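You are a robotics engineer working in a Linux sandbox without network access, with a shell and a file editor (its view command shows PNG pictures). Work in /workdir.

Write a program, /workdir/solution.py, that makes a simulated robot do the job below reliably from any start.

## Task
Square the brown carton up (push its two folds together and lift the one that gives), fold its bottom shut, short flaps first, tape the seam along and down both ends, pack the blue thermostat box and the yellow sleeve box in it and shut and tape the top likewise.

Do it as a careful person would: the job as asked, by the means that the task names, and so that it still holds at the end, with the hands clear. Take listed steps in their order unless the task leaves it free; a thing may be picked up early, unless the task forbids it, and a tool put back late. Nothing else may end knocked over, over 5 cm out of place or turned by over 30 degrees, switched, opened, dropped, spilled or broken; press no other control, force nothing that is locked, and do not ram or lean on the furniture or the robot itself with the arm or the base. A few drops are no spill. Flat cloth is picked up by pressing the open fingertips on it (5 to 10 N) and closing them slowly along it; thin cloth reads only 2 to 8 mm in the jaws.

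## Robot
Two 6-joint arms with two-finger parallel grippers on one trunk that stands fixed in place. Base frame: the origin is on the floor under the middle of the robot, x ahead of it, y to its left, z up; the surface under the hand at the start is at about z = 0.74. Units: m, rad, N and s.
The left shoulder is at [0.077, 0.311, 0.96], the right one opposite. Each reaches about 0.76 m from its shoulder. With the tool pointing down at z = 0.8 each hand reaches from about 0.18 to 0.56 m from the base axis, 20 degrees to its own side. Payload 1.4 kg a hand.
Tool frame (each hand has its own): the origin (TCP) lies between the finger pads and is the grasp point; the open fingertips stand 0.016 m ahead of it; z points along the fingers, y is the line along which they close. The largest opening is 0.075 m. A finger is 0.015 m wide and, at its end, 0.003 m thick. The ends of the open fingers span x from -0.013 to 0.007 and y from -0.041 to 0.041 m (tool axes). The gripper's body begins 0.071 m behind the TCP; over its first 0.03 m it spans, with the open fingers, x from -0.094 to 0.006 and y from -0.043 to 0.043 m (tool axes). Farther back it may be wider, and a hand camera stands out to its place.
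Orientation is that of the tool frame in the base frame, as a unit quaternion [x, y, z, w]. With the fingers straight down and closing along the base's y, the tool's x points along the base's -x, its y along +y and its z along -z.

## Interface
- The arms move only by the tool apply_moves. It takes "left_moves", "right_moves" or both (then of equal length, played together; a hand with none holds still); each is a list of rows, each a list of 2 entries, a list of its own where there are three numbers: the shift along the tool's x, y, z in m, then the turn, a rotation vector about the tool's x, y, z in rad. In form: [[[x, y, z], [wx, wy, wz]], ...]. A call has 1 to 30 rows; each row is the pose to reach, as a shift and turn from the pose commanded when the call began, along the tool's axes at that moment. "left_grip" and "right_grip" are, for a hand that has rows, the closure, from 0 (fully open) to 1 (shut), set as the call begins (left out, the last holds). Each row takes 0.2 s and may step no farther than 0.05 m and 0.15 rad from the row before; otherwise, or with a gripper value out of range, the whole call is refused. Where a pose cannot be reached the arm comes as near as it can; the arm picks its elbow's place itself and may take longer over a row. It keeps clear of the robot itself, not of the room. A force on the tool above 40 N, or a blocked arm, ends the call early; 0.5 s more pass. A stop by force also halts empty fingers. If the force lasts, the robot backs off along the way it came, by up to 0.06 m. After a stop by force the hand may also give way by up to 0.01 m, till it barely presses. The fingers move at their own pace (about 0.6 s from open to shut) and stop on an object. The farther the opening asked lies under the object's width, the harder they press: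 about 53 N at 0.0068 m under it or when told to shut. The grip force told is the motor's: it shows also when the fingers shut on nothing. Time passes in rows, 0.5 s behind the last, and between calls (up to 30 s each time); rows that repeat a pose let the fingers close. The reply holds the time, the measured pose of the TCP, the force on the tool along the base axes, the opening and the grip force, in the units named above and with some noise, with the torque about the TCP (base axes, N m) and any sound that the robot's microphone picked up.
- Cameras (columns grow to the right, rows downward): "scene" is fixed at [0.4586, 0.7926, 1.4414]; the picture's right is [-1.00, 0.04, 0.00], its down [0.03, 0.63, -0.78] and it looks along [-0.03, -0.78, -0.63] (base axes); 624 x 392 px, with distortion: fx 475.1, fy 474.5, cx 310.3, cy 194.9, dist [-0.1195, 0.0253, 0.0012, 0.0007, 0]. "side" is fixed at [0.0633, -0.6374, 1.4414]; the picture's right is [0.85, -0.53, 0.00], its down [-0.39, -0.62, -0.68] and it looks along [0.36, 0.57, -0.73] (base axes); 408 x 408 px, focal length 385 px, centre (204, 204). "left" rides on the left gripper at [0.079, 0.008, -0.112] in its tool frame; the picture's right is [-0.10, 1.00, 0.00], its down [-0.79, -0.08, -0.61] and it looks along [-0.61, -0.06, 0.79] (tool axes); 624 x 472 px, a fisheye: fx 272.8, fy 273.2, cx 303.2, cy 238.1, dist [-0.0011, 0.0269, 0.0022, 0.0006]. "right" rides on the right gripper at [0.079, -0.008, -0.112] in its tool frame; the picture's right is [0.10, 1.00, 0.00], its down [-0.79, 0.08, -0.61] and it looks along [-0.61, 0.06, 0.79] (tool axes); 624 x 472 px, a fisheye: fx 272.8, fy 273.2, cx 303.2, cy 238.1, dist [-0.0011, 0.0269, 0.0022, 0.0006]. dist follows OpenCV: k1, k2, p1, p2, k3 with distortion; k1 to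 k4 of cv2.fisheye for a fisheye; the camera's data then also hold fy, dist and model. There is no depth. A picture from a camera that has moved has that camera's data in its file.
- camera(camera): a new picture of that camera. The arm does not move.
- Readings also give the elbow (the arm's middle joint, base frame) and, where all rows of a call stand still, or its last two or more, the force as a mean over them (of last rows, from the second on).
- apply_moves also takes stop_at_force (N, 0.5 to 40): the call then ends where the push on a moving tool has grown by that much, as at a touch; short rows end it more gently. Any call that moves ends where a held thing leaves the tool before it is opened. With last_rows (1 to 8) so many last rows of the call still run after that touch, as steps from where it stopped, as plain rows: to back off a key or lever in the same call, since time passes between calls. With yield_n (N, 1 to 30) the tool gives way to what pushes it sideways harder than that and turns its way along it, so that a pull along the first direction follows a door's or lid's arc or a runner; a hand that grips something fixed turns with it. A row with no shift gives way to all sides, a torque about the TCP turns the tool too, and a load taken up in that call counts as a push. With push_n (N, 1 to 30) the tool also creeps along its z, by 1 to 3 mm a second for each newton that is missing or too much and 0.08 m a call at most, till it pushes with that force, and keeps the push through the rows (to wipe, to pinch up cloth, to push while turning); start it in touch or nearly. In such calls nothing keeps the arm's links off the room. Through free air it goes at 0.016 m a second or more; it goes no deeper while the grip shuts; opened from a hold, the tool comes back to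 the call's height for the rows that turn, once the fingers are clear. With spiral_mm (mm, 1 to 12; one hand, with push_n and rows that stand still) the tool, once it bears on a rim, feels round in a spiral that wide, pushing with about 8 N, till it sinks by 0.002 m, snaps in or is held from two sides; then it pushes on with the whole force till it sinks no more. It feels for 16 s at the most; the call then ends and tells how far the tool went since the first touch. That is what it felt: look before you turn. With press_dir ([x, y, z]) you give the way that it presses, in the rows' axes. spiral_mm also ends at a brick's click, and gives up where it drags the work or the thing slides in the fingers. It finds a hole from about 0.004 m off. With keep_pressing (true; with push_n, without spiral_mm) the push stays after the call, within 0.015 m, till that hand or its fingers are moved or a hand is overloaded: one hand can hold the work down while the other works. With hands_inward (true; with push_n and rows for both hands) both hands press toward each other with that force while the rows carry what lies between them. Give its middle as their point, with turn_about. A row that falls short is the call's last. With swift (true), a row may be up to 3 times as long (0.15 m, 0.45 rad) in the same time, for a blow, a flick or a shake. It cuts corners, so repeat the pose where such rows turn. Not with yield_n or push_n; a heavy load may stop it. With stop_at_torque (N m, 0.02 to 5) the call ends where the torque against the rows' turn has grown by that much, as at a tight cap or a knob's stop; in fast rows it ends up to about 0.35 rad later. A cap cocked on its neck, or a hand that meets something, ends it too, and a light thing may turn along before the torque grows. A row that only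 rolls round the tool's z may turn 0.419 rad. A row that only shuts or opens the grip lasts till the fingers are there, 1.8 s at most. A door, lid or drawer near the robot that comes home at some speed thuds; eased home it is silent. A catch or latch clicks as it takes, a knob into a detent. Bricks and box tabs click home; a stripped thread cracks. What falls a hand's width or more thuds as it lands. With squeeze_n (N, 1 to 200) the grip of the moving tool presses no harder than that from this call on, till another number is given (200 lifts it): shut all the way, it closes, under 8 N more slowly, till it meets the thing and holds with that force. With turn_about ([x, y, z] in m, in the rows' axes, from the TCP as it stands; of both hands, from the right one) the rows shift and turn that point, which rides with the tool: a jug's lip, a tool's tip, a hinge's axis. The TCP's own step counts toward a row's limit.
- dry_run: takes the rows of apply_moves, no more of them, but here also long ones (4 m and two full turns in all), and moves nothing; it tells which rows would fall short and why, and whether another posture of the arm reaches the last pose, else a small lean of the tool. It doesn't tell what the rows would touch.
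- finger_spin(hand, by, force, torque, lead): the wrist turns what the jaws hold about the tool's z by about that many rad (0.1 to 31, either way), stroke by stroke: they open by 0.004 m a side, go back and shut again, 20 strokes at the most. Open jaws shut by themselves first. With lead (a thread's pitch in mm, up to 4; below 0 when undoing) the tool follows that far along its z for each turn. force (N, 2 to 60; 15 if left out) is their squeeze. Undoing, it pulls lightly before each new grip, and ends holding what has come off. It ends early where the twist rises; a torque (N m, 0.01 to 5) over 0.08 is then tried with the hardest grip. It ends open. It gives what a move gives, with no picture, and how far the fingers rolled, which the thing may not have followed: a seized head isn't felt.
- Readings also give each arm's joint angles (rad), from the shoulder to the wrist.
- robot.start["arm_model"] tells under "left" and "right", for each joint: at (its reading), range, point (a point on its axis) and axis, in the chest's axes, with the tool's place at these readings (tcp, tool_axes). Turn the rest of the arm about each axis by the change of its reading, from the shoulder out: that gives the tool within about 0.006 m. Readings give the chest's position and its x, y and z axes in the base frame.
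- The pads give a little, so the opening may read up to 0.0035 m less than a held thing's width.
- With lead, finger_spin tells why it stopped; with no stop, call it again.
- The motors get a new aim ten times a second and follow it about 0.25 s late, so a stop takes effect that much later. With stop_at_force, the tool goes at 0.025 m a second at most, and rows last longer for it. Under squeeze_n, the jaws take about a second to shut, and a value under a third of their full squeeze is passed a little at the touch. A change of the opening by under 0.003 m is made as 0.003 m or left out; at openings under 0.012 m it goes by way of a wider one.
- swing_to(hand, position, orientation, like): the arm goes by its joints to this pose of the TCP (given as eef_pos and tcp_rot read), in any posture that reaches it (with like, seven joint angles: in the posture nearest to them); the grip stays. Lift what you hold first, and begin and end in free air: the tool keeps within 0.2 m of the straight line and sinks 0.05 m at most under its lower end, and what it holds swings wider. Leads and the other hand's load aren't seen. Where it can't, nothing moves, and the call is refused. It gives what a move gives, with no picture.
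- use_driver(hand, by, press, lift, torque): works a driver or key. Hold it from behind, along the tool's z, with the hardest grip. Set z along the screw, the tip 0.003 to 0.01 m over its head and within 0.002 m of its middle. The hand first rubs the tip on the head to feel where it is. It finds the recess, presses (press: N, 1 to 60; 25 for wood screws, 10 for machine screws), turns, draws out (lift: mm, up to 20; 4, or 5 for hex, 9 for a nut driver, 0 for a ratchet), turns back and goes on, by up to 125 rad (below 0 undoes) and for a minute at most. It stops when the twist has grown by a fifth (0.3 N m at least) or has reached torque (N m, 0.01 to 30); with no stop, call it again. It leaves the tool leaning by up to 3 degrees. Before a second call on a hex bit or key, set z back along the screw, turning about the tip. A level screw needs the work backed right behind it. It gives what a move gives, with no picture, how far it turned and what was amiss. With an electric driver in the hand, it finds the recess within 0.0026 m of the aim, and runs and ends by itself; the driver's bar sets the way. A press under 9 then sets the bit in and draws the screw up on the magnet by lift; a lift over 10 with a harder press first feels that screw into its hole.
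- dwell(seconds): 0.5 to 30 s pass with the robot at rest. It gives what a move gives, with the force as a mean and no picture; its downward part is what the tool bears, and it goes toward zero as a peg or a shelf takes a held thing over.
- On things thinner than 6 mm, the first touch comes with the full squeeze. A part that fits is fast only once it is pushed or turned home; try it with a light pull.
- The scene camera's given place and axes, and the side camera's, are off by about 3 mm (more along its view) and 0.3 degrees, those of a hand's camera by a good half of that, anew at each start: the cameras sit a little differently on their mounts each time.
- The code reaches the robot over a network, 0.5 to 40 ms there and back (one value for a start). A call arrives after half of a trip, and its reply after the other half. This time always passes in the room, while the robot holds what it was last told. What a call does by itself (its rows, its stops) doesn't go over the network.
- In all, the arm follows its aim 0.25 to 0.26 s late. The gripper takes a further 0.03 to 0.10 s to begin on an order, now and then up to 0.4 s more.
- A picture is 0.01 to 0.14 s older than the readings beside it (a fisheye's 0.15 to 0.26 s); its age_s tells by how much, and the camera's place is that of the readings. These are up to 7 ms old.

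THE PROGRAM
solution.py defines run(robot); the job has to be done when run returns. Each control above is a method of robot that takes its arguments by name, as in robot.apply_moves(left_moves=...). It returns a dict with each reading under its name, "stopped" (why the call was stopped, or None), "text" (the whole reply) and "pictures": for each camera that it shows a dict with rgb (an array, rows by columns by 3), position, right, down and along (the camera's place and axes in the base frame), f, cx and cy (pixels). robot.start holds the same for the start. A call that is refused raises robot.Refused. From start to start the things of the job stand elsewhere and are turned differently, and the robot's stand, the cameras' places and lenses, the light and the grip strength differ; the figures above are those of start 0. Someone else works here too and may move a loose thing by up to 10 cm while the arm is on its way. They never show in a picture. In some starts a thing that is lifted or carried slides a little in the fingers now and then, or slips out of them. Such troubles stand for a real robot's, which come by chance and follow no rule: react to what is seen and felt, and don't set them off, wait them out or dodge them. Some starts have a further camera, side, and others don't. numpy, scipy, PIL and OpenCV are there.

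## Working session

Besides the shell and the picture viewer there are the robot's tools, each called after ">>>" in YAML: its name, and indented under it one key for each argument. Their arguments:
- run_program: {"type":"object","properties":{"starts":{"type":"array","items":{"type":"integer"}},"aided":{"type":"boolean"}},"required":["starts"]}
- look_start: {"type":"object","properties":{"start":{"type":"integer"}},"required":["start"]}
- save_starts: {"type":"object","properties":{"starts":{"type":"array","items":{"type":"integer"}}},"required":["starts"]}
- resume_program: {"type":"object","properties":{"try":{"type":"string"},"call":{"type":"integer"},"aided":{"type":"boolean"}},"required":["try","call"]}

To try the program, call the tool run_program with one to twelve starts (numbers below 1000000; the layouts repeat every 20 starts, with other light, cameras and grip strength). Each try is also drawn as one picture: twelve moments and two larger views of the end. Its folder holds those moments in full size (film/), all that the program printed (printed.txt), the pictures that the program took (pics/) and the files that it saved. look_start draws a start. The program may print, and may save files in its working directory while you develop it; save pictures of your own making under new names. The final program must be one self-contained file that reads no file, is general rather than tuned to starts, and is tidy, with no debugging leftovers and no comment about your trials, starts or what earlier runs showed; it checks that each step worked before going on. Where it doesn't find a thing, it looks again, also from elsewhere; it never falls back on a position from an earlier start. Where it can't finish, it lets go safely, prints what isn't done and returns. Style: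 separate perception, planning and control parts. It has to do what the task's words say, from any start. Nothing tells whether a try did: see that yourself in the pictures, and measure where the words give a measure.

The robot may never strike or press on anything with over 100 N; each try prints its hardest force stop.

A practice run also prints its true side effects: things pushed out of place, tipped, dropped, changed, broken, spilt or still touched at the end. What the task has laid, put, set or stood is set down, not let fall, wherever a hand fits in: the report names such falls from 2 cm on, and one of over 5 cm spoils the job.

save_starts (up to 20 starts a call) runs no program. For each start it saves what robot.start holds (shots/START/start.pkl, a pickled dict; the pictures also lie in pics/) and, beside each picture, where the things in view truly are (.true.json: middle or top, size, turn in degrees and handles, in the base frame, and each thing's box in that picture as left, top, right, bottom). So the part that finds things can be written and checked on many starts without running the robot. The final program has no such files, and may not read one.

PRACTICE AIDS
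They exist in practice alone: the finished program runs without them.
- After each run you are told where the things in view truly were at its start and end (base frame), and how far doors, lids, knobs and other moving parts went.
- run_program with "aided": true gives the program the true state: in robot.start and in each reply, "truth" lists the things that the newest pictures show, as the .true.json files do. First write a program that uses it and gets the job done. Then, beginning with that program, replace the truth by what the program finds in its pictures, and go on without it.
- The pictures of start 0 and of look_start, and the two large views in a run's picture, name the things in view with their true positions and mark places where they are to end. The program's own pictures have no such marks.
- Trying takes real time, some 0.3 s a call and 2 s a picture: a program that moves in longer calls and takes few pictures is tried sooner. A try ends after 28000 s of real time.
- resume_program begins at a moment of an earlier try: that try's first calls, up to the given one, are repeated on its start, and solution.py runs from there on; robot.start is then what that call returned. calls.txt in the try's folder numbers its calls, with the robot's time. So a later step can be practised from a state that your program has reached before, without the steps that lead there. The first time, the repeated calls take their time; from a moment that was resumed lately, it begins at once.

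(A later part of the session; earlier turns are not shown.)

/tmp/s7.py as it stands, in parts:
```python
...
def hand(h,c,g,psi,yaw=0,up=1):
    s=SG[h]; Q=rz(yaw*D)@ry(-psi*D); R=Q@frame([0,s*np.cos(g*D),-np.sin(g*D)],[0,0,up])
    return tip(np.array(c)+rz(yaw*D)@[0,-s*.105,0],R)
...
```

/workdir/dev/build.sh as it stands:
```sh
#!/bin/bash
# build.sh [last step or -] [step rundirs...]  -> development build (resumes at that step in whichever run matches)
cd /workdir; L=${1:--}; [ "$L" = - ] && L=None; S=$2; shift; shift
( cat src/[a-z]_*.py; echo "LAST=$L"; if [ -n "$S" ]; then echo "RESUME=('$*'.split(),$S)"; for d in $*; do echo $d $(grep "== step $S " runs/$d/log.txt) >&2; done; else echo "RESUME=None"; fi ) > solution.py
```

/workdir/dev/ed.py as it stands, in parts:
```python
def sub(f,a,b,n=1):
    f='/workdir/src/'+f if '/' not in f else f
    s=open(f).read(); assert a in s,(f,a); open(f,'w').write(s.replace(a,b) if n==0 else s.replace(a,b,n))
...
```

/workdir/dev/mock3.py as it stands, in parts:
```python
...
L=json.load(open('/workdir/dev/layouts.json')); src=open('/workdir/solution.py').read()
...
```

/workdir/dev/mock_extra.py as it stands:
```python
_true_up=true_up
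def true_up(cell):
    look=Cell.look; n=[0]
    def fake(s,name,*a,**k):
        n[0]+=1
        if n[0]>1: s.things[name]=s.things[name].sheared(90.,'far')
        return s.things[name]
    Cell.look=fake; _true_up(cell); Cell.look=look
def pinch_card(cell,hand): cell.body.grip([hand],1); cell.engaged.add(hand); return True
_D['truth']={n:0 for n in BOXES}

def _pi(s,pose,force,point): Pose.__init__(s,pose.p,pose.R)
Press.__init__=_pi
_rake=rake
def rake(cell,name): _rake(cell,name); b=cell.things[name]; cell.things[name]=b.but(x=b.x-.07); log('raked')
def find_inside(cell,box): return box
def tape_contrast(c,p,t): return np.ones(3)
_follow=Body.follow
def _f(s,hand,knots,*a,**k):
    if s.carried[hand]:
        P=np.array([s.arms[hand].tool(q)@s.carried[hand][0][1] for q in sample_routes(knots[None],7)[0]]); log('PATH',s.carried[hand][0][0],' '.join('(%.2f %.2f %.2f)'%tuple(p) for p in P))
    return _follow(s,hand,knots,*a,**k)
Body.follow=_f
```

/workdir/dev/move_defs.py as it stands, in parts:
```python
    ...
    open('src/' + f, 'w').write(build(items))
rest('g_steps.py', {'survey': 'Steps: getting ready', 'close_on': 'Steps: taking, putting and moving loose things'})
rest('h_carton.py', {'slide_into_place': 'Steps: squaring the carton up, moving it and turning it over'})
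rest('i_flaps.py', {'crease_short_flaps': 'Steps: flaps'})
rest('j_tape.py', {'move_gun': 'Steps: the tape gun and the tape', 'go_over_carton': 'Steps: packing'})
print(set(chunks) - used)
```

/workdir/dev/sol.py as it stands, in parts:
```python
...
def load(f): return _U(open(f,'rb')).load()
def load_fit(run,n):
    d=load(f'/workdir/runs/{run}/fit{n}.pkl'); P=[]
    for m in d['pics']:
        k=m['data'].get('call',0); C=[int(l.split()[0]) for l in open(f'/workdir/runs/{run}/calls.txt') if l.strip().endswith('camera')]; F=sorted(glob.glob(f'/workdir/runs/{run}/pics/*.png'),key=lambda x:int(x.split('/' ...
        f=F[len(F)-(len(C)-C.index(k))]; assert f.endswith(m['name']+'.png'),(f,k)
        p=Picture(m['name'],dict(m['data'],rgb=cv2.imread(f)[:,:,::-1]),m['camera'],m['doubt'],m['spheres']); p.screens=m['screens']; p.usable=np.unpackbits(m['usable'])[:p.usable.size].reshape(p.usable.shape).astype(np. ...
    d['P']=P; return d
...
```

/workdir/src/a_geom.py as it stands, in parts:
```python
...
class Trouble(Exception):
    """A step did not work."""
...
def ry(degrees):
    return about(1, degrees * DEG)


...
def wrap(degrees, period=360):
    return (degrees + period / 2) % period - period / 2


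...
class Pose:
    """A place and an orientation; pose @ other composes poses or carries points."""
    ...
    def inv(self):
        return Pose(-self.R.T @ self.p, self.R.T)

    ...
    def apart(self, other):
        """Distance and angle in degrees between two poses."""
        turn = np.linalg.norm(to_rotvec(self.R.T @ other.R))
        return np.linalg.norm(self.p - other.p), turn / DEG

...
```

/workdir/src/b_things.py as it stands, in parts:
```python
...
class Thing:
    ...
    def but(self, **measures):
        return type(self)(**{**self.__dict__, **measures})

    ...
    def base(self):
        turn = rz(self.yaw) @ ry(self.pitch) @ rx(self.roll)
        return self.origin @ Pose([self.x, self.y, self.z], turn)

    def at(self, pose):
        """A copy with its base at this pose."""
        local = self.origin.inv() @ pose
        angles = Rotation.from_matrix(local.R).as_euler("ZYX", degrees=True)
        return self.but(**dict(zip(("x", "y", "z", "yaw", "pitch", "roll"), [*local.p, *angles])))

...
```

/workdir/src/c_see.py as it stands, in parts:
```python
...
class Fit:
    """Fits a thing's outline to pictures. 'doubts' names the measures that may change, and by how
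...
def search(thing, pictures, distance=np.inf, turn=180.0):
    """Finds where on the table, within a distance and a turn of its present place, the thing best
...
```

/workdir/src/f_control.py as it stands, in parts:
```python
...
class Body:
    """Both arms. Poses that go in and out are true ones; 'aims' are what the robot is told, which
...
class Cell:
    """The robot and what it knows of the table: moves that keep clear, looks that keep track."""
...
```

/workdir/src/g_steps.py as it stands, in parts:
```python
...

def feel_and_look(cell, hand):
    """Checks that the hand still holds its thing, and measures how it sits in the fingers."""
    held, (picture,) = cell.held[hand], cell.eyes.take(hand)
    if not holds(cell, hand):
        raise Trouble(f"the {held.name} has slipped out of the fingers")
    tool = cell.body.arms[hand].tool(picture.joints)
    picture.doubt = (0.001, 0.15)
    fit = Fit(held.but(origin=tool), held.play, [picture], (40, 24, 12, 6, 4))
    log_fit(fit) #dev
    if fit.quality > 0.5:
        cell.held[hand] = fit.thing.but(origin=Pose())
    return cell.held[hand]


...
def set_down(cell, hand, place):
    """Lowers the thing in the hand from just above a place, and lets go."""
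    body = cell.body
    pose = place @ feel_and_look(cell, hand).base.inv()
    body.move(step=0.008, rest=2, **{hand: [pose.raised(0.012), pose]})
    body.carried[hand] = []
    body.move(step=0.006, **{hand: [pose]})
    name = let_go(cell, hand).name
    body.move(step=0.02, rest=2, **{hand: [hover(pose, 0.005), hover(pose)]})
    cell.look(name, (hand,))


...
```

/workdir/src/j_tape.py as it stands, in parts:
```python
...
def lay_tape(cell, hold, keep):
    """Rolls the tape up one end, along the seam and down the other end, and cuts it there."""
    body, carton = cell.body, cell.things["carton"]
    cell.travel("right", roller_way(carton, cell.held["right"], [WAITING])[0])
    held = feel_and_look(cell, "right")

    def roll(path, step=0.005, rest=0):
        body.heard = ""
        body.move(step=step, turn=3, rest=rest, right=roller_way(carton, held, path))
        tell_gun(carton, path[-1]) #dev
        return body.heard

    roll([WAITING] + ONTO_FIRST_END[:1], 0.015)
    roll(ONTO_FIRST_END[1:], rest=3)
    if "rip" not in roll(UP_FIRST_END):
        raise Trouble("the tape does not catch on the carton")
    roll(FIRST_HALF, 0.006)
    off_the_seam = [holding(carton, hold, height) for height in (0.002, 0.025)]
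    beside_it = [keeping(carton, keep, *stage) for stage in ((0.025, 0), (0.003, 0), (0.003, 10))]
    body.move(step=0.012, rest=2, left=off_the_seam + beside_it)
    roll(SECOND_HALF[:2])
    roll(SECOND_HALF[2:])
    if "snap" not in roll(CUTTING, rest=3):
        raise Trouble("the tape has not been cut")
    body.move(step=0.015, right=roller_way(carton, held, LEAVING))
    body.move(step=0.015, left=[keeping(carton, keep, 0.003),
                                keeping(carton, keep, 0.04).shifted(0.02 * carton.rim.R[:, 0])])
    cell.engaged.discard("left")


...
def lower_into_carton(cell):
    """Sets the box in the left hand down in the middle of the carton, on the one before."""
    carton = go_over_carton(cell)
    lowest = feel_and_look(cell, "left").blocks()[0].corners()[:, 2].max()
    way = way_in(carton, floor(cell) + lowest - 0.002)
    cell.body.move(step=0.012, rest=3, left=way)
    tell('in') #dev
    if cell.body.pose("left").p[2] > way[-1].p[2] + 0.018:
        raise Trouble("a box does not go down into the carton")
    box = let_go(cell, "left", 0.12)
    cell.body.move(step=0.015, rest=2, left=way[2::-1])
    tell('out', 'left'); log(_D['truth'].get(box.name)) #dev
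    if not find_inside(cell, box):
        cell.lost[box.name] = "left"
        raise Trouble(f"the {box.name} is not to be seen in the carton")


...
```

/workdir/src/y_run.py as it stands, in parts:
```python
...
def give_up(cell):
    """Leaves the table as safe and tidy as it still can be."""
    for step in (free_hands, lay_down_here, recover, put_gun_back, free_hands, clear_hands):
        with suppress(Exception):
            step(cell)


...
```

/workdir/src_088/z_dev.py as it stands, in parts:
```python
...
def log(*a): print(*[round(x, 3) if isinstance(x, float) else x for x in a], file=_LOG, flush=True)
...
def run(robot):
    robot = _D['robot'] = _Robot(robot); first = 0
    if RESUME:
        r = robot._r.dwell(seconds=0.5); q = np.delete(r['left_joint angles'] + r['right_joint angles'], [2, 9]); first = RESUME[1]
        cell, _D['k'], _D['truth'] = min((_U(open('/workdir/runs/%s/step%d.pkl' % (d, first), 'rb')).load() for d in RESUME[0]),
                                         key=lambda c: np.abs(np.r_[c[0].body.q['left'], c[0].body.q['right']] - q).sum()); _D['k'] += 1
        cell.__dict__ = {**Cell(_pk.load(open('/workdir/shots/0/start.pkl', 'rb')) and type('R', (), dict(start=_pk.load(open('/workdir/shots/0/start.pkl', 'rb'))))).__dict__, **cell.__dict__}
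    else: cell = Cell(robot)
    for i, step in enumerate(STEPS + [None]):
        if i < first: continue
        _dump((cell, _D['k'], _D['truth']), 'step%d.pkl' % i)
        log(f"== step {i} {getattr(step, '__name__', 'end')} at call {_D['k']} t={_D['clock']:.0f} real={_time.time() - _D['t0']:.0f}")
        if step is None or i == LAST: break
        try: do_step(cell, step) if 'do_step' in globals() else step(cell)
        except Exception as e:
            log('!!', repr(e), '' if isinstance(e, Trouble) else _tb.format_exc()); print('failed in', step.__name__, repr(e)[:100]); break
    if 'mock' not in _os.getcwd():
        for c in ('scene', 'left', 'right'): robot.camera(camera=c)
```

```bash
cd /workdir && awk '/fit65/,/fit68/' runs/094_start2012/log.txt | cut -c1-200; dev/pv 094_start2012 393 409 458 
```

```text
# [387] fit65 tape g q=0.97 sc9/12 ri81/81 x=0.448 y=-0.590 yaw=35 sd2.3 err [-1. -1.  0.] yaw 0.0 tilt 0 handle [-2. -0.  0.]
 [388] t=696 r [ 0.405 -0.641  0.766] e[0. 0. 2.] 0.4d F[-1.  2.  2.] w0.075
 [389] t=698 r [ 0.405 -0.641  0.765] e[ 0. -0.  1.] 0.3d F[-0. -0.  3.] w0.022
 [390] t=700 r [ 0.41  -0.638  0.812] e[-3. -2. -7.] 1.9d F[ 0. -1. -6.] w0.022
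 [391] t=709 r [ 0.479 -0.305  1.043] e[ -7.  -7. -23.] 6.2d F[ 4. -1. -4.] w0.022
 [392] t=711 r [ 0.469 -0.234  1.068] e[ -6.  -0. -28.] 6.9d F[ 3. -0. -3.] w0.022
# [393] fit66 tape g q=0.40 ri21/53 x=0.018 y=-0.016 z=0.044 yaw=-1 pitch=-48 roll=180 sd1.3 err [-32. -15.   0.] yaw 10.1 tilt 112 handle [-44. -26.  -7.]
 [394] t=713 r [ 0.459 -0.219  1.   ] e[ -9.   1. -25.] 6.5d F[-0. -0.  0.] w0.022
T [395] (-0.1456, -0.05, 10, 0, 0) [0.453, -0.059, 0.792] -59.0 90 btf=90 ftf=90 ltf=90 lw=90 rtf=90 rw=90
   roller [ 102. -143.  -23.] tilt [ -1.7 -20.8   7.7] carton [ 2. -2. -0.]
 [396] t=717 r [ 0.443 -0.193  0.998] e[  4. -18. -13.] 6.4d F[ 4. -2. -2.] w0.022
T [397] (-0.1206, -0.05, 10, 5, 0) [0.453, -0.059, 0.792] -59.0 90 btf=90 ftf=90 ltf=90 lw=90 rtf=90 rw=90
   roller [ 101. -113.  -26.] tilt [ -0.9 -20.7   7.7] carton [ 2. -2. -0.]
 [398] t=720 r [ 0.434 -0.179  1.039] e[ -5.  -2. -19.] 4.2d F[ 1.  1. -7.] w0.022
T [399] (-0.1206, -0.005, 10, 5, 0) [0.453, -0.059, 0.792] -59.0 90 btf=90 ftf=90 ltf=90 lw=90 rtf=90 rw=90
   roller [ 99. -65.  15.] tilt [  6.6 -20.9   7.7] carton [ 2. -2. -0.]
!! retry the tape does not catch on the carton
 [400] t=721 l [ 0.327 -0.09   0.863] e[-0. -4. 12.] 2.2d F[-3.  5. 10.] w0.000
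 [401] t=722 r [ 0.434 -0.178  1.04 ] e[ -7.  -1. -23.] 5.8d F[ 1. -0. -6.] w0.022
choose draw back  0.073
 [402] t=723 r [ 0.435 -0.178  1.07 ] e[ -6.  -1. -23.] 5.6d F[ 3.  1. -7.] w0.022
choose draw back  0.074
 [403] t=724 r [ 0.436 -0.178  1.1  ] e[ -5.  -2. -23.] 5.6d F[ 2.  1. -4.] w0.022
choose draw back  0.076
 [404] t=725 r [ 0.437 -0.178  1.133] e[ -5.  -1. -22.] 5.2d F[-2. -1. -8.] w0.022
choose draw back  0.04
 [405] t=726 l [ 0.339 -0.073  0.896] e[-1. -1.  0.] 1.0d F[-3.  0. -2.] w0.000
choose draw back  0.036
 [406] t=728 l [ 0.352 -0.052  0.926] e[-1.  2. -2.] 0.4d F[ 0.  0. -2.] w0.000
 [407] t=740 r [ 0.387 -0.624  0.991] e[-10.  -3.  -5.] 2.9d F[-5.  7. -8.] w0.022
 [408] t=743 r [ 0.412 -0.638  0.81 ] e[-1. -2. -0.] 1.0d F[-2.  2.  1.] w0.022
# [409] fit67 tape g q=0.44 ri22/50 x=0.029 y=-0.016 z=0.050 yaw=-0 pitch=-36 roll=180 sd1.8 err [-6. -2. 22.] yaw 0.1 tilt 6 handle [-1.  1. 45.]
 [410] t=745 r [ 0.419 -0.635  0.79 ] e[ 6.  1. 16.] 3.4d F[-7.  2. 18.] w0.022
 [411] t=746 r [ 0.418 -0.636  0.789] e[13.  5. 26.] 7.2d F[-6.  1. 22.] w0.022
 [412] t=748 r [ 0.404 -0.64   0.766] e[-0.  0.  2.] 0.6d F[-1.  1.  2.] w0.075
 [413] t=749 r [ 0.399 -0.644  0.831] e[ 1.  2. -2.] 0.7d F[ 1. -1. -2.] w0.075
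# [415] fit68 tape g q=0.97 sc11/14 ri77/77 x=0.457 y=-0.590 yaw=35 sd2.3 err [-3.  0.  0.] yaw -0.3 tilt 0 handle [-3. -0.  0.]
```

View /workdir/v/a.png

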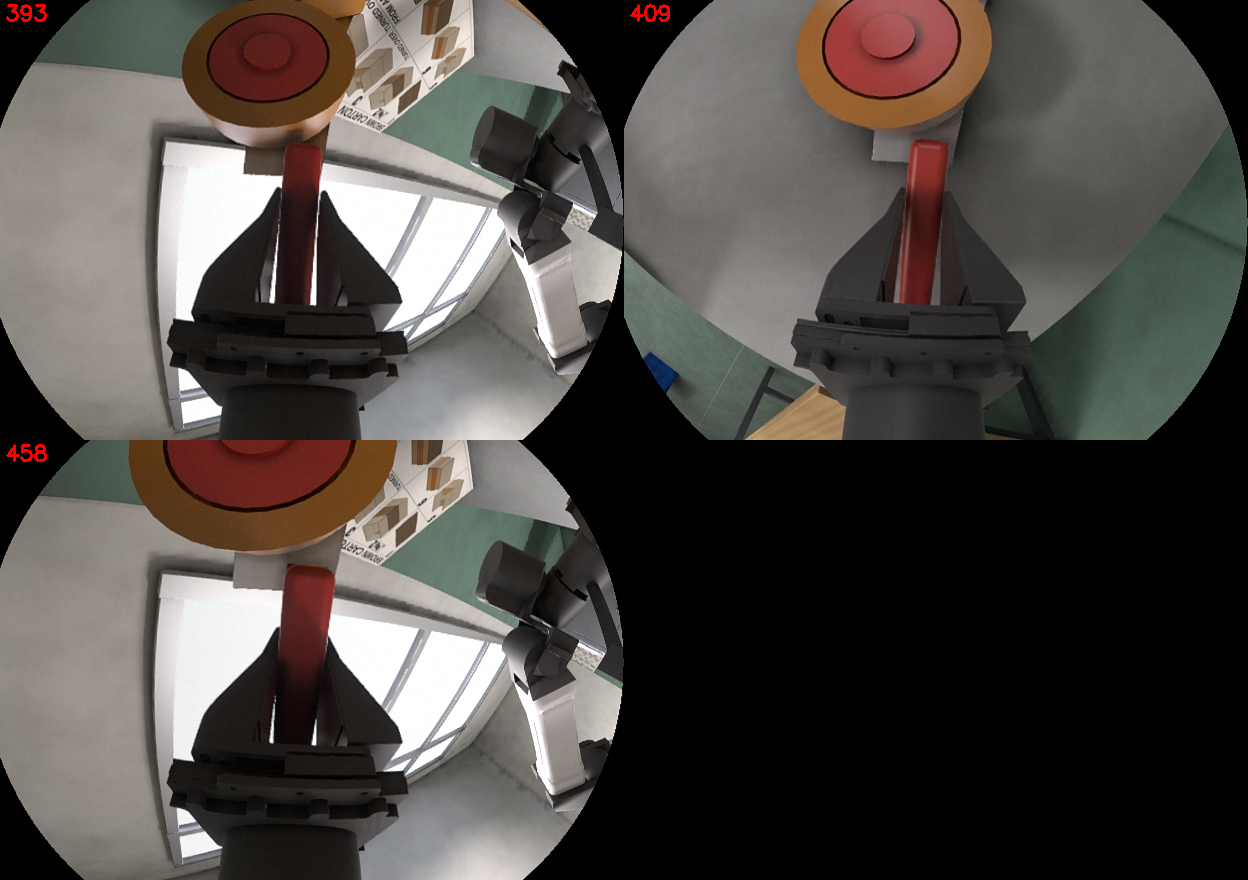

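```bash
cd /workdir && python3 - <<'E'
import glob,re,numpy as np
rows=[]
for f in sorted(glob.glob('runs/0[789]*/log.txt')):
    r=f.split('/')[1]
    if r[:3]<'078': continue
    for l in open(f):
        m=re.match(r'# \[(\d+)\] fit(\d+) (.{6}) q=([\d.]+) (le|ri)(\d+)/(\d+) x=(\S+) y=(\S+) z=(\S+) yaw=(\S+) pitch=(\S+)',l)
        if m: rows.append((r,int(m[2]),m[3],float(m[4]),int(m[7]),float(m[8]),float(m[10]),float(m[11]),float(m[12]),l[l.find('err'):].strip()[:70]))
print(len(rows))
for k in ('tape g','blue t','yellow'):
    R=[r for r in rows if r[2]==k]; q=np.array([r[3] for r in R]); print(k,len(R),'q pct',np.percentile(q,[0,1,5,25,50]))
    for r in R:
        if r[3]<0.75: print('  ',r)
W=[r for r in rows if r[2]=='tape g' and abs(r[7])<20 and r[5]>0]
print('working',len(W),np.unique([r[8] for r in W],return_counts=True))
B=[r for r in rows if r[2]!='tape g']
print('box',np.unique([abs(r[8]) for r in B],return_counts=True))
E
```

```text
539
tape g 301 q pct [0.01 0.44 0.8  0.9  0.94]
   ('081_start7', 38, 'tape g', 0.59, 49, -0.026, 0.065, 180.0, -49.0, 'err [4. 3. 5.] yaw -0.4 tilt 2 handle [4. 3. 2.]')
   ('086_start13', 82, 'tape g', 0.65, 55, -0.037, 0.062, 180.0, -36.0, 'err [  4.   2. -15.] yaw 0.5 tilt 0 handle [ 6.  2. -3.]')
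   ('088_start1111', 47, 'tape g', 0.01, 72, 0.091, -0.045, -0.0, 33.0, 'err [-1. 23.  7.] yaw 0.4 tilt 179 handle [34. 23. 10.]')
   ('088_start1111', 50, 'tape g', 0.51, 67, 0.066, 0.019, 0.0, -6.0, 'err [-1. -3.  7.] yaw 0.1 tilt 175 handle [-36.  -3.  16.]')
   ('089_start1107', 41, 'tape g', 0.2, 44, -0.02, 0.064, 180.0, -47.0, 'err [ 4.  2. 27.] yaw 0.1 tilt 1 handle [ 4.  3. 21.]')
   ('092_start1132', 33, 'tape g', 0.62, 48, -0.041, 0.056, 180.0, -21.0, 'err [ 4.  1. 19.] yaw -0.3 tilt 0 handle [5. 1. 5.]')
   ('092_start1136', 35, 'tape g', 0.69, 45, -0.05, 0.056, 180.0, -28.0, 'err [4. 1. 4.] yaw -0.5 tilt 1 handle [4. 3. 4.]')
   ('094_start2012', 66, 'tape g', 0.4, 53, 0.018, 0.044, -1.0, -48.0, 'err [-32. -15.   0.] yaw 10.1 tilt 112 handle [-44. -26.  -7.]')
   ('094_start2012', 67, 'tape g', 0.44, 50, 0.029, 0.05, -0.0, -36.0, 'err [-6. -2. 22.] yaw 0.1 tilt 6 handle [-1.  1. 45.]')
   ('094_start2027', 75, 'tape g', 0.72, 54, -0.034, 0.061, 180.0, -38.0, 'err [ 5. -1.  2.] yaw -0.3 tilt 0 handle [ 4. -1.  0.]')
blue t 121 q pct [0.75  0.798 0.95  0.98  1.   ]
yellow 117 q pct [0.43   0.7916 0.95   0.98   1.    ]
   ('088_start1107', 9, 'yellow', 0.43, 63, 0.024, 0.027, 176.0, -15.0, 'err [39.  5. -5.] yaw -0.7 tilt 1')
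working 215 (array([-48., -36., -24., -20., -18., -17., -16., -15., -14., -13.,  -6.,
        33.]), array([  1,   1,   1,   2,   2,  11,  36, 107,  44,   8,   1,   1]))
box (array([ 0.,  1.,  2., 13., 14., 15., 16., 29., 30., 35., 44., 45., 46.,
       54., 55., 56.]), array([ 29, 128,  32,   1,   5,  13,   2,   2,  16,   1,   3,   2,   1,
         1,   1,   1]))
```

```bash
cd /workdir && cat dev/sp | head -40; cat > /tmp/t2.py <<'E'
cases=[('081_start7',38),('086_start13',82),('088_start1111',47),('088_start1111',50),('089_start1107',41),('092_start1132',33),('092_start1136',35),('094_start2012',66),('094_start2012',67),('094_start2027',75),('088_start1107',9)]
for run,n in cases:
    try: d=load_fit(run,n)
    except Exception as e: print(run,n,e); continue
    g=d['guess']; T=d['truth']; t=T.get('red tape gun' if g.name=='tape gun' else g.name)
    o=f'{run} {n} guess pitch {g.pitch:.0f}:'
    for a in (0,-15,15,-30,30,-45,45):
        f=Fit(g.at(g.origin@Pose(R=ry(a))@g.origin.inv()@g.base),g.play,d['P'],(40,24,12,6,4))
        e=(f.thing.base@(Z*t['size'][2]/2)-t['centre'])*1e3 if t else np.zeros(3)
        o+=f"\n   {a:4d} q={f.quality:.2f} m={f.match.sum()} pitch={f.thing.pitch:.0f} e={e.round()}"
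    print(o)
E
dev/sp < /tmp/t2.py
```

```text
#!/bin/bash
rm -f /workdir/v/a.png; ( echo "exec(open('/workdir/dev/sol.py').read())"; cat ) > /tmp/s2.py; OMP_NUM_THREADS=1 python3 /tmp/s2.py "$@"
081_start7 38 guess pitch -48:
      0 q=0.59 m=29 pitch=-49 e=[4. 3. 5.]
    -15 q=0.86 m=38 pitch=-42 e=[ 3.  0. 23.]
     15 q=0.27 m=3 pitch=-62 e=[  1.   1. -13.]
    -30 q=0.46 m=21 pitch=-35 e=[ 1. -0. 34.]
     30 q=0.13 m=4 pitch=-71 e=[ -8.  -8. -34.]
    -45 q=0.08 m=4 pitch=-27 e=[-12.  -9.  38.]
     45 q=0.59 m=22 pitch=-78 e=[-18. -17. -65.]
086_start13 82 guess pitch -28:
      0 q=0.65 m=36 pitch=-36 e=[  4.   2. -15.]
    -15 q=0.30 m=10 pitch=-23 e=[13.  5. 17.]
     15 q=0.64 m=35 pitch=-39 e=[  3.   2. -21.]
    -30 q=0.47 m=17 pitch=-15 e=[ 2.  2. 34.]
     30 q=0.03 m=1 pitch=-58 e=[ -4.  -0. -36.]
    -45 q=0.24 m=11 pitch=16 e=[-17.  -5.  41.]
     45 q=0.06 m=2 pitch=-66 e=[-20.  -5. -50.]
088_start1111 47 guess pitch 37:
      0 q=0.01 m=1 pitch=33 e=[-1. 23.  7.]
    -15 q=0.00 m=0 pitch=22 e=[ -2.  15. -15.]
     15 q=0.00 m=0 pitch=52 e=[-1.  8. 34.]
    -30 q=0.02 m=1 pitch=-5 e=[ -2.  28. -52.]
     30 q=0.00 m=0 pitch=67 e=[-1. -5. 55.]
    -45 q=0.00 m=0 pitch=-8 e=[ -2.  -3. -61.]
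     45 q=0.00 m=0 pitch=82 e=[ -1. -22.  72.]
088_start1111 50 guess pitch -5:
      0 q=0.51 m=34 pitch=-6 e=[-1. -3.  7.]
    -15 q=0.57 m=40 pitch=-11 e=[-6. -3. -2.]
     15 q=0.46 m=32 pitch=-2 e=[ 2. -4. 16.]
    -30 q=0.00 m=0 pitch=-35 e=[  1.   4. -31.]
     30 q=0.01 m=1 pitch=30 e=[ 1. 15. 31.]
    -45 q=0.00 m=0 pitch=-50 e=[  1.  12. -46.]
     45 q=0.11 m=7 pitch=40 e=[ 2. 42. 47.]
089_start1107 41 guess pitch -48:
      0 q=0.20 m=9 pitch=-47 e=[ 4.  2. 27.]
    -15 q=0.68 m=36 pitch=-34 e=[-0. -2. 40.]
     15 q=0.00 m=0 pitch=-63 e=[ 7.  3. 12.]
    -30 q=0.61 m=28 pitch=-25 e=[-5. -5. 57.]
     30 q=0.25 m=5 pitch=-85 e=[  0.  -3. -20.]
    -45 q=0.69 m=29 pitch=-20 e=[-15. -11.  73.]
     45 q=0.29 m=6 pitch=-83 e=[ -3.  -6. -23.]
092_start1132 33 guess pitch -28:
      0 q=0.62 m=30 pitch=-21 e=[ 4.  1. 19.]
    -15 q=0.55 m=26 pitch=-13 e=[-0. -1. 36.]
     15 q=0.54 m=27 pitch=-32 e=[-1. -2.  2.]
    -30 q=0.49 m=23 pitch=-3 e=[-5. -4. 54.]
     30 q=0.04 m=1 pitch=-58 e=[ 3.  1. -9.]
    -45 q=0.43 m=20 pitch=7 e=[-9. -6. 71.]
     45 q=0.25 m=16 pitch=-60 e=[-12.  -7. -23.]
092_start1136 35 guess pitch -28:
      0 q=0.69 m=31 pitch=-28 e=[4. 1. 4.]
    -15 q=0.79 m=31 pitch=-19 e=[ 2. -0. 23.]
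     15 q=0.81 m=42 pitch=-34 e=[  3.   1. -11.]
    -30 q=0.80 m=28 pitch=-11 e=[-2. -3. 41.]
     30 q=0.04 m=1 pitch=-58 e=[ -7.  -6. -28.]
    -45 q=0.61 m=23 pitch=0 e=[-10.  -8.  59.]
     45 q=0.18 m=4 pitch=-70 e=[-18. -15. -43.]
094_start2012 66 guess pitch -14:
      0 q=0.40 m=21 pitch=-48 e=[-32. -15.   0.]
    -15 q=0.59 m=29 pitch=-44 e=[-18.  -7.  -2.]
     15 q=0.23 m=14 pitch=-4 e=[-61. -34. -13.]
    -30 q=0.79 m=38 pitch=-41 e=[-11.  -4.  -3.]
     30 q=0.17 m=12 pitch=3 e=[-76. -45. -11.]
    -45 q=0.86 m=43 pitch=-40 e=[-8. -2. -3.]
     45 q=0.00 m=0 pitch=31 e=[-86. -47.   4.]
094_start2012 67 guess pitch -14:
      0 q=0.44 m=22 pitch=-36 e=[-6. -2. 22.]
    -15 q=0.69 m=34 pitch=-32 e=[-4. -0. 11.]
     15 q=0.22 m=11 pitch=-39 e=[-9. -5. 38.]
    -30 q=0.75 m=36 pitch=-31 e=[-4.  0.  7.]
     30 q=0.25 m=18 pitch=9 e=[-7.  4. 74.]
    -45 q=0.62 m=29 pitch=-36 e=[-6. -1.  7.]
     45 q=0.02 m=2 pitch=43 e=[-25. -15.  79.]
094_start2027 75 guess pitch -38:
      0 q=0.72 m=39 pitch=-38 e=[ 5. -1.  2.]
    -15 q=0.73 m=36 pitch=-31 e=[ 3. -1. 19.]
     15 q=0.25 m=9 pitch=-54 e=[  4.  -1. -14.]
    -30 q=0.53 m=21 pitch=-23 e=[-1. -3. 38.]
     30 q=0.00 m=0 pitch=-68 e=[ -1.  -3. -30.]
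    -45 q=0.34 m=12 pitch=0 e=[-7. -5. 55.]
     45 q=0.03 m=1 pitch=-69 e=[-20. -11. -45.]
088_start1107 9 guess pitch -15:
      0 q=0.43 m=27 pitch=-15 e=[39.  5. -5.]
    -15 q=0.37 m=22 pitch=-12 e=[48.  6. -3.]
     15 q=0.32 m=21 pitch=-31 e=[ 43.   5. -15.]
    -30 q=0.26 m=8 pitch=5 e=[71.  6. 10.]
     30 q=0.19 m=13 pitch=-49 e=[56.  7. -0.]
    -45 q=0.29 m=11 pitch=17 e=[59.  5. 14.]
     45 q=0.02 m=1 pitch=-64 e=[63.  8. -5.]
```

```bash
cd /workdir && cat dev/sol.py | head -30; cat > /tmp/t3.py <<'E'
import re
res={}
for f in sorted(glob.glob('/workdir/runs/0[89]*/log.txt')):
    r=f.split('/')[3]
    if r[:3]<'084' or r[:3] in('088','089'): continue
    for l in open(f):
        m=re.match(r'# \[(\d+)\] fit(\d+) (.{6}) q=([\d.]+) (le|ri)(\d+)/(\d+) x=(\S+) y=(\S+) z=(\S+) yaw=(\S+) pitch=(\S+)',l)
        if not m: continue
        try: d=load(f'/workdir/runs/{r}/fit{m[2]}.pkl')
        except Exception as e: continue
        g=d['guess']; t=d['truth'].get('red tape gun' if g.name=='tape gun' else g.name)
        if not t: continue
        e=[(x.base@(Z*t['size'][2]/2)-t['centre'])@g.base.R*1e3 for x in (g,d['thing'])]
        k=g.name[:4] if g.name!='tape gun' else 'work' if abs(g.yaw)<30 else 'move'
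        res.setdefault(k,[]).append([*e[0],*e[1],float(m[4]),g.base.apart(d['thing'].base)[1],g.base.apart(d['thing'].base)[0]*1e3])
np.set_printoptions(precision=2)
for k,v in res.items():
    v=np.array(v); print(k,len(v),'mean',v.mean(0),'sd',v.std(0))
    for row in v[np.argsort(-np.maximum(np.linalg.norm(v[:,:3],axis=1),np.linalg.norm(v[:,3:6],axis=1)))[:8]]: print('    ',row)
E
dev/sp < /tmp/t3.py
```

```text
# loads the built solution for offline use:  exec(open('/workdir/dev/sol.py').read())
import os,pickle,glob,json,time
os.makedirs('/tmp/w',exist_ok=True); os.chdir('/tmp/w')
exec(compile(open('/workdir/solution.py').read(),'/workdir/solution.py','exec'))
_s=open('/workdir/dev/lib.py').read(); exec(_s[_s.index('def rq('):])
def log(*a): print(*a)
def load(f): return _U(open(f,'rb')).load()
def load_fit(run,n):
    d=load(f'/workdir/runs/{run}/fit{n}.pkl'); P=[]
    for m in d['pics']:
        k=m['data'].get('call',0); C=[int(l.split()[0]) for l in open(f'/workdir/runs/{run}/calls.txt') if l.strip().endswith('camera')]; F=sorted(glob.glob(f'/workdir/runs/{run}/pics/*.png'),key=lambda x:int(x.split('/')[-1].split('_')[0]))
        f=F[len(F)-(len(C)-C.index(k))]; assert f.endswith(m['name']+'.png'),(f,k)
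        p=Picture(m['name'],dict(m['data'],rgb=cv2.imread(f)[:,:,::-1]),m['camera'],m['doubt'],m['spheres']); p.screens=m['screens']; p.usable=np.unpackbits(m['usable'])[:p.usable.size].reshape(p.usable.shape).astype(np.float32); P.append(p)
    d['P']=P; return d
def show_fits(items,cols=3,scale=.8,only=None):
    ims=[]
    for run,n in items:
        d=load_fit(run,n)
        ims+=[label(draw(p,d['thing'].blocks(),c,scale,mask=False),f"{run[:3]}/{run.split('start')[1]} fit{n} {p.name}") for p,c in zip(d['P'],d['cameras']) if not only or p.name in only]
    sheet(ims,cols)

def why(rooms, ways):
    B=[]
    for h,way in ways.items():
        r=rooms[h]; q=np.array([r.arm.joints(p) for p in way]); M=np.minimum(q-JOINT_LOW,JOINT_HIGH-q); i,j=np.unravel_index(M.argmin(),M.shape)
        C,R=r.arm.spheres(q,r.tool_spheres); B.append((C,R)); o=f'{h}: margin {M.min():.2f} (pose {i} joint {j})'
        G={'shelf':SHELF.distance(C)-R,'table':C[...,2]-TABLE+.025-R}
        Ci,Ri=r.true_and_reckoned(q)[1]; G['mastI']=MAST_ZONE.distance(Ci)-Ri; G['shelfI']=SHELF.distance(Ci)-Ri
        if r.blocks: G['blocks']=np.min([b.distance(C) for b in r.blocks],axis=0)-R
        for n,g in G.items(): i,j=np.unravel_index(g.argmin(),g.shape); o+=f' {n} {g.min():.3f} (p{i} s{j})'
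move 56 mean [ 1.98 -0.47  3.16  3.44 -0.35  1.91  0.88  1.17  3.07] sd [3.35 1.52 3.18 2.22 1.48 3.62 0.08 1.59 2.29]
     [ 9.84 -1.39 23.06  4.59 -1.75 18.95  0.62  6.83  4.31]
     [  3.01   0.98  -3.48   4.48   0.93 -15.17   0.65   8.11  11.7 ]
     [-10.38   1.73   0.88  -2.16   1.47   6.86   0.97   7.95  13.73]
     [ 6.31 -0.85  7.09  5.67 -1.13  6.66  0.9   1.52  1.42]
     [7.79 0.1  3.98 7.84 0.26 2.41 0.9  0.57 1.6 ]
     [ 6.92 -2.08  4.66  2.68 -2.21  2.33  0.88  1.22  5.28]
     [5.66 2.63 3.21 7.22 2.49 2.79 0.79 0.9  1.2 ]
     [ 4.01 -2.31  2.54  6.97 -2.61  3.04  0.91  0.85  3.35]
yell 65 mean [-1.97  1.44  2.37 -1.03  1.56 -1.99  0.99  1.08  4.91] sd [2.14 1.92 3.39 1.28 1.98 2.18 0.03 0.53 3.19]
     [-2.68  3.   22.7  -1.97  3.6  -0.82  0.96  0.78 23.54]
     [-10.37   3.35   3.13  -0.08   3.09  -1.93   0.96   0.34  11.58]
     [-3.09  0.75 10.08 -1.96  1.01 -1.43  0.96  0.98 11.53]
     [-2.03  2.12 -2.94 -0.44  2.26 -8.01  1.    0.83  5.23]
     [ 0.02  7.58  1.38 -1.36  8.08 -0.93  1.    0.61  2.85]
     [-1.02  7.14  1.54 -2.36  7.09 -3.41  1.    0.08  5.13]
     [-4.68  1.79  5.21 -3.34  2.13 -1.49  1.    1.02  6.77]
     [-5.59  0.74  4.45 -2.22  1.57  0.81  0.97  0.74  4.86]
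blue 66 mean [-1.86  1.15  1.74 -0.5   1.27 -1.99  0.99  0.83  4.23] sd [1.98 1.51 2.19 1.4  1.61 1.63 0.02 0.48 1.53]
     [-7.91 -0.66  8.52 -4.21 -0.68  0.47  0.97  0.56  8.81]
     [ 4.2  -0.24  7.39  1.93  0.42  0.52  0.97  0.13  7.26]
     [-5.4   3.41  0.45 -1.33  3.75 -6.24  1.    2.    7.48]
     [-1.3   4.5   5.64 -1.87  5.06 -1.64  0.95  1.72  7.39]
     [-6.26  0.95 -2.55 -1.4   0.96 -5.74  1.    1.47  5.39]
     [-4.63  1.67  4.06 -1.53  2.13 -1.44  0.97  1.67  6.06]
     [-0.9   1.92 -1.76 -0.19  2.11 -5.81  1.    0.96  4.07]
     [-3.74  2.    4.33 -3.08  2.43 -0.28  1.    0.3   4.67]
work 131 mean [ 1.4  -0.32  1.99  2.28 -0.25  1.06  0.95  1.57  3.09] sd [2.82 1.76 6.49 2.17 1.83 4.17 0.08 3.42 4.35]
     [18.9  -2.91 53.76 -0.62 -3.22 34.9   0.4  33.54 38.21]
     [ 7.86  2.45 41.79 -5.15  1.8  21.79  0.44 22.45 29.96]
     [ 4.39 -1.67 12.37  8.08 -2.27  5.71  0.98  0.29  7.71]
     [ 3.54  0.51 11.04  6.68  0.48  5.35  1.    0.78  6.32]
     [-0.48 -0.75  8.96  2.76 -0.73  1.27  1.    1.91  8.01]
     [ 6.89 -3.56  3.04  5.71 -2.94  1.82  0.92  2.    2.57]
     [ 1.64 -0.6  -8.1   2.09 -0.13 -5.53  0.91  0.96  2.64]
     [-0.15  0.87  7.74  5.83  0.8   5.65  0.98  1.14  6.82]
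```

```bash
cd /workdir && python3 - <<'E'
import glob,re,numpy as np
P=[];W=[]
for f in sorted(glob.glob('runs/0[789]*/log.txt')):
    r=f.split('/')[1]
    if r[:3]<'078': continue
    s=-1
    for l in open(f):
        if l.startswith('== step'): s=int(l.split()[2])
        m=re.match(r'# \[(\d+)\] fit(\d+) (.{6}) q=([\d.]+) (le|ri)(\d+)/(\d+) x=(\S+) y=(\S+) z=(\S+) yaw=(\S+) pitch=(\S+)',l)
        if m and s==11 and m[3]!='tape g': P.append((float(m[4]),int(m[7]),r,m[2]))
        t=re.search(r'tilt (\d+)',l)
        if m and m[3]=='tape g' and t and 60<int(t[1])<130: W.append((float(m[4]),int(m[7]),r,m[2]))
print(len(P),sorted(P)[:6]); print(len(W),sorted(W)[:6])
E
```

```text
105 [(0.79, 48, '088_start1116', '63'), (0.8, 51, '088_start1110', '54'), (0.95, 39, '094_start2012', '49'), (0.95, 40, '086_start18', '52'), (0.95, 41, '081_start16', '53'), (0.96, 48, '094_start2012', '53')]
108 [(0.4, 53, '094_start2012', '66'), (0.84, 50, '089_start1125', '45'), (0.85, 48, '079_start4', '38'), (0.86, 49, '078_start11', '39'), (0.87, 46, '094_start2032', '40'), (0.88, 48, '094_start2017', '44')]
```

```bash
cd /workdir && python3 - <<'E'
exec(open('dev/ed.py').read())
sub('g_steps.py','''    """Checks that the hand still holds its thing, and measures how it sits in the fingers."""
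''','''    """Checks that the hand still holds its thing, and measures how it sits in the fingers.
    Returns whether that is about as it was taken."""
''')
sub('g_steps.py','''    if fit.quality > 0.5:
        cell.held[hand] = fit.thing.but(origin=Pose())
    return cell.held[hand]
''','''    steady = fit.quality > 0.68 and abs(fit.thing.pitch - held.pitch) < 13
    if steady:
        cell.held[hand] = fit.thing.but(origin=Pose())
    return steady


def held_steady(cell, hand):
    """The thing in the hand. One that has slid far has to be put down and taken anew."""
    if not feel_and_look(cell, hand):
        raise Trouble(f"the {cell.held[hand].name} has slid in the fingers")
    return cell.held[hand]
''')
sub('g_steps.py','''    pose = place @ feel_and_look(cell, hand).base.inv()
''','''    feel_and_look(cell, hand)
    pose = place @ cell.held[hand].base.inv()
''')
sub('j_tape.py','held = feel_and_look(cell, "right")','held = held_steady(cell, "right")')
sub('j_tape.py','lowest = feel_and_look(cell, "left")','lowest = held_steady(cell, "left")')
sub('z_dev.py',"print('failed in', step.__name__, repr(e)[:100]); break","print('failed in', step.__name__, repr(e)[:100]); 'mock' in _os.getcwd() or give_up(cell); break")
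E
grep -n "feel_and_look" src/*.py; cat dev/inject.py | head -60; grep "== step" runs/094_start2012/log.txt
```

```text
src/g_steps.py:114:def feel_and_look(cell, hand):
src/g_steps.py:132:    if not feel_and_look(cell, hand):
src/g_steps.py:150:    feel_and_look(cell, hand)

# ---- fault injection (practice only)
_I = dict(cell=None, rng=None, n=dict(box=0, gun=0, card=0))
HAZARD, MOST = dict(box=0.01, gun=0.0008, card=0.012), dict(box=2, gun=1, card=2)
_ci = Cell.__init__
def _init(s, robot):
    _ci(s, robot); _I['cell'] = s; _I['rng'] = np.random.default_rng(int(abs(sum(robot.start['pictures']['scene']['position'])) * 1e4))
Cell.__init__ = _init
_pl = Body._play
def _play(s, rows, closure, **options):
    c = _I['cell']
    for h in rows:
        kind = ('gun' if c.held[h].name == 'tape gun' else 'box') if c.held[h] else 'card' if h in c.engaged and s.closure[h] == 1 else None
        if kind and s.opening[h] > 0.0012 and closure is None and len(rows) == 1 and s.aims[h].apart(rows[h][-1])[0] > 0.015 and _I['n'][kind] < MOST[kind]:
            k = _I['rng'].geometric(HAZARD[kind])
            if k < len(rows[h]):
                _I['n'][kind] += 1; _pl(s, {h: rows[h][:k]}, None); log('!! INJECT', kind, h, s.pose(h).p)
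                for cl in (0.0 if kind == 'box' else 0.5 if kind == 'gun' else 0.8, 1.0):
                    with suppress(Stopped): _pl(s, {h: [s.aims[h].backed(0.045 * (kind == 'card') * (cl < 1))] * 4}, cl)
                raise Stopped('injected slip')
    return _pl(s, rows, closure, **options)
Body._play = _play
== step 0 survey at call 0 t=0 real=0
== step 1 calibrate at call 2 t=0 real=1
== step 2 find_things at call 31 t=56 real=58
== step 3 clear_the_table at call 37 t=62 real=66
== step 4 slide_into_place at call 66 t=107 real=118
== step 5 square_up at call 77 t=124 real=140
== step 6 stand_bottom_up at call 111 t=170 real=208
== step 7 crease_short_flaps at call 134 t=209 real=275
== step 8 fold_flaps at call 144 t=227 real=298
== step 9 tape_seam at call 183 t=303 real=422
== step 10 turn_over at call 255 t=453 real=705
== step 11 pack at call 282 t=509 real=789
== step 12 crease_short_flaps at call 321 t=574 real=873
== step 13 fold_flaps at call 331 t=592 real=894
== step 14 tape_seam at call 369 t=666 real=1021
== step 15 put_gun_back at call 493 t=913 real=1446
== step 16 clear_hands at call 506 t=935 real=1469
== step 17 end at call 508 t=941 real=1473
```

```bash
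cd /workdir && cat > dev/giveup.py <<'E'

# ---- give-up test (practice only): an unexpected error at a chosen moment
_G = dict(cell=None, done=False, n=0)
_ci = Cell.__init__
def _init(s, robot): _ci(s, robot); _G['cell'] = s
Cell.__init__ = _init
_mv = Body.move
def _move(s, *a, **k):
    import inspect
    _mv(s, *a, **k)
    c = _G['cell']
    if _G['done'] or 'carton' not in c.things: return
    if 'case' not in _G:
        import json; L = json.load(open('/workdir/dev/layouts.json')); t = c.things['carton']
        _G['case'] = min((0, 1, 2, 3, 5, 7), key=lambda i: np.hypot(L[str(i)]['carton'][0] - t.x, L[str(i)]['carton'][1] - t.y) + .002 * abs(wrap(L[str(i)]['carton'][2] - t.yaw, 180)))
    where, count = {0: ('lift', 1), 1: ('crease_walls', 1), 2: ('stand_up', 2), 3: ('bend_flap', 1), 5: ('roll', 4), 7: ('lower_into_carton', 1)}[_G['case']]
    if inspect.stack()[1].function == where:
        _G['n'] += 1
        if _G['n'] == count: _G['done'] = True; raise ValueError('injected in ' + where)
Body.move = _move
E
cp dev/giveup.py src/x_exp.py; dev/build.sh -; OMP_NUM_THREADS=1 python3 dev/mock3.py 0 1 2 3 5 7 2>&1 | cut -c1-100
```

```text
failed in clear_the_table ValueError('injected in lift')
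start 0 4 calls 9 s robot 0 s cpu {'margin': (0.2, 1), 'fixed': (0.085, 2, 'left'), 'arms': (0.272, 
failed in square_up ValueError('injected in crease_walls')
start 1 40 calls 87 s robot 0 s cpu {'margin': (0.07, 4), 'fixed': (0.026, 12, 'left'), 'arms': (0.1
failed in stand_bottom_up ValueError('injected in stand_up')
start 2 58 calls 143 s robot 4 s cpu {'margin': (0.13, 10), 'fixed': (0.034, 54, 'right'), 'arms': (
failed in fold_flaps ValueError('injected in bend_flap')
start 3 65 calls 172 s robot 7 s cpu {'margin': (0.13, 10), 'fixed': (0.034, 44, 'right'), 'arms': (
failed in tape_seam ValueError('injected in roll')
start 5 94 calls 258 s robot 9 s cpu {'margin': (0.1, 10), 'fixed': (0.025, 44, 'right'), 'arms': (0
failed in pack ValueError('injected in lower_into_carton')
start 7 149 calls 430 s robot 15 s cpu {'margin': (0.02, 92), 'fixed': (0.012, 133, 'left'), 'arms':
```

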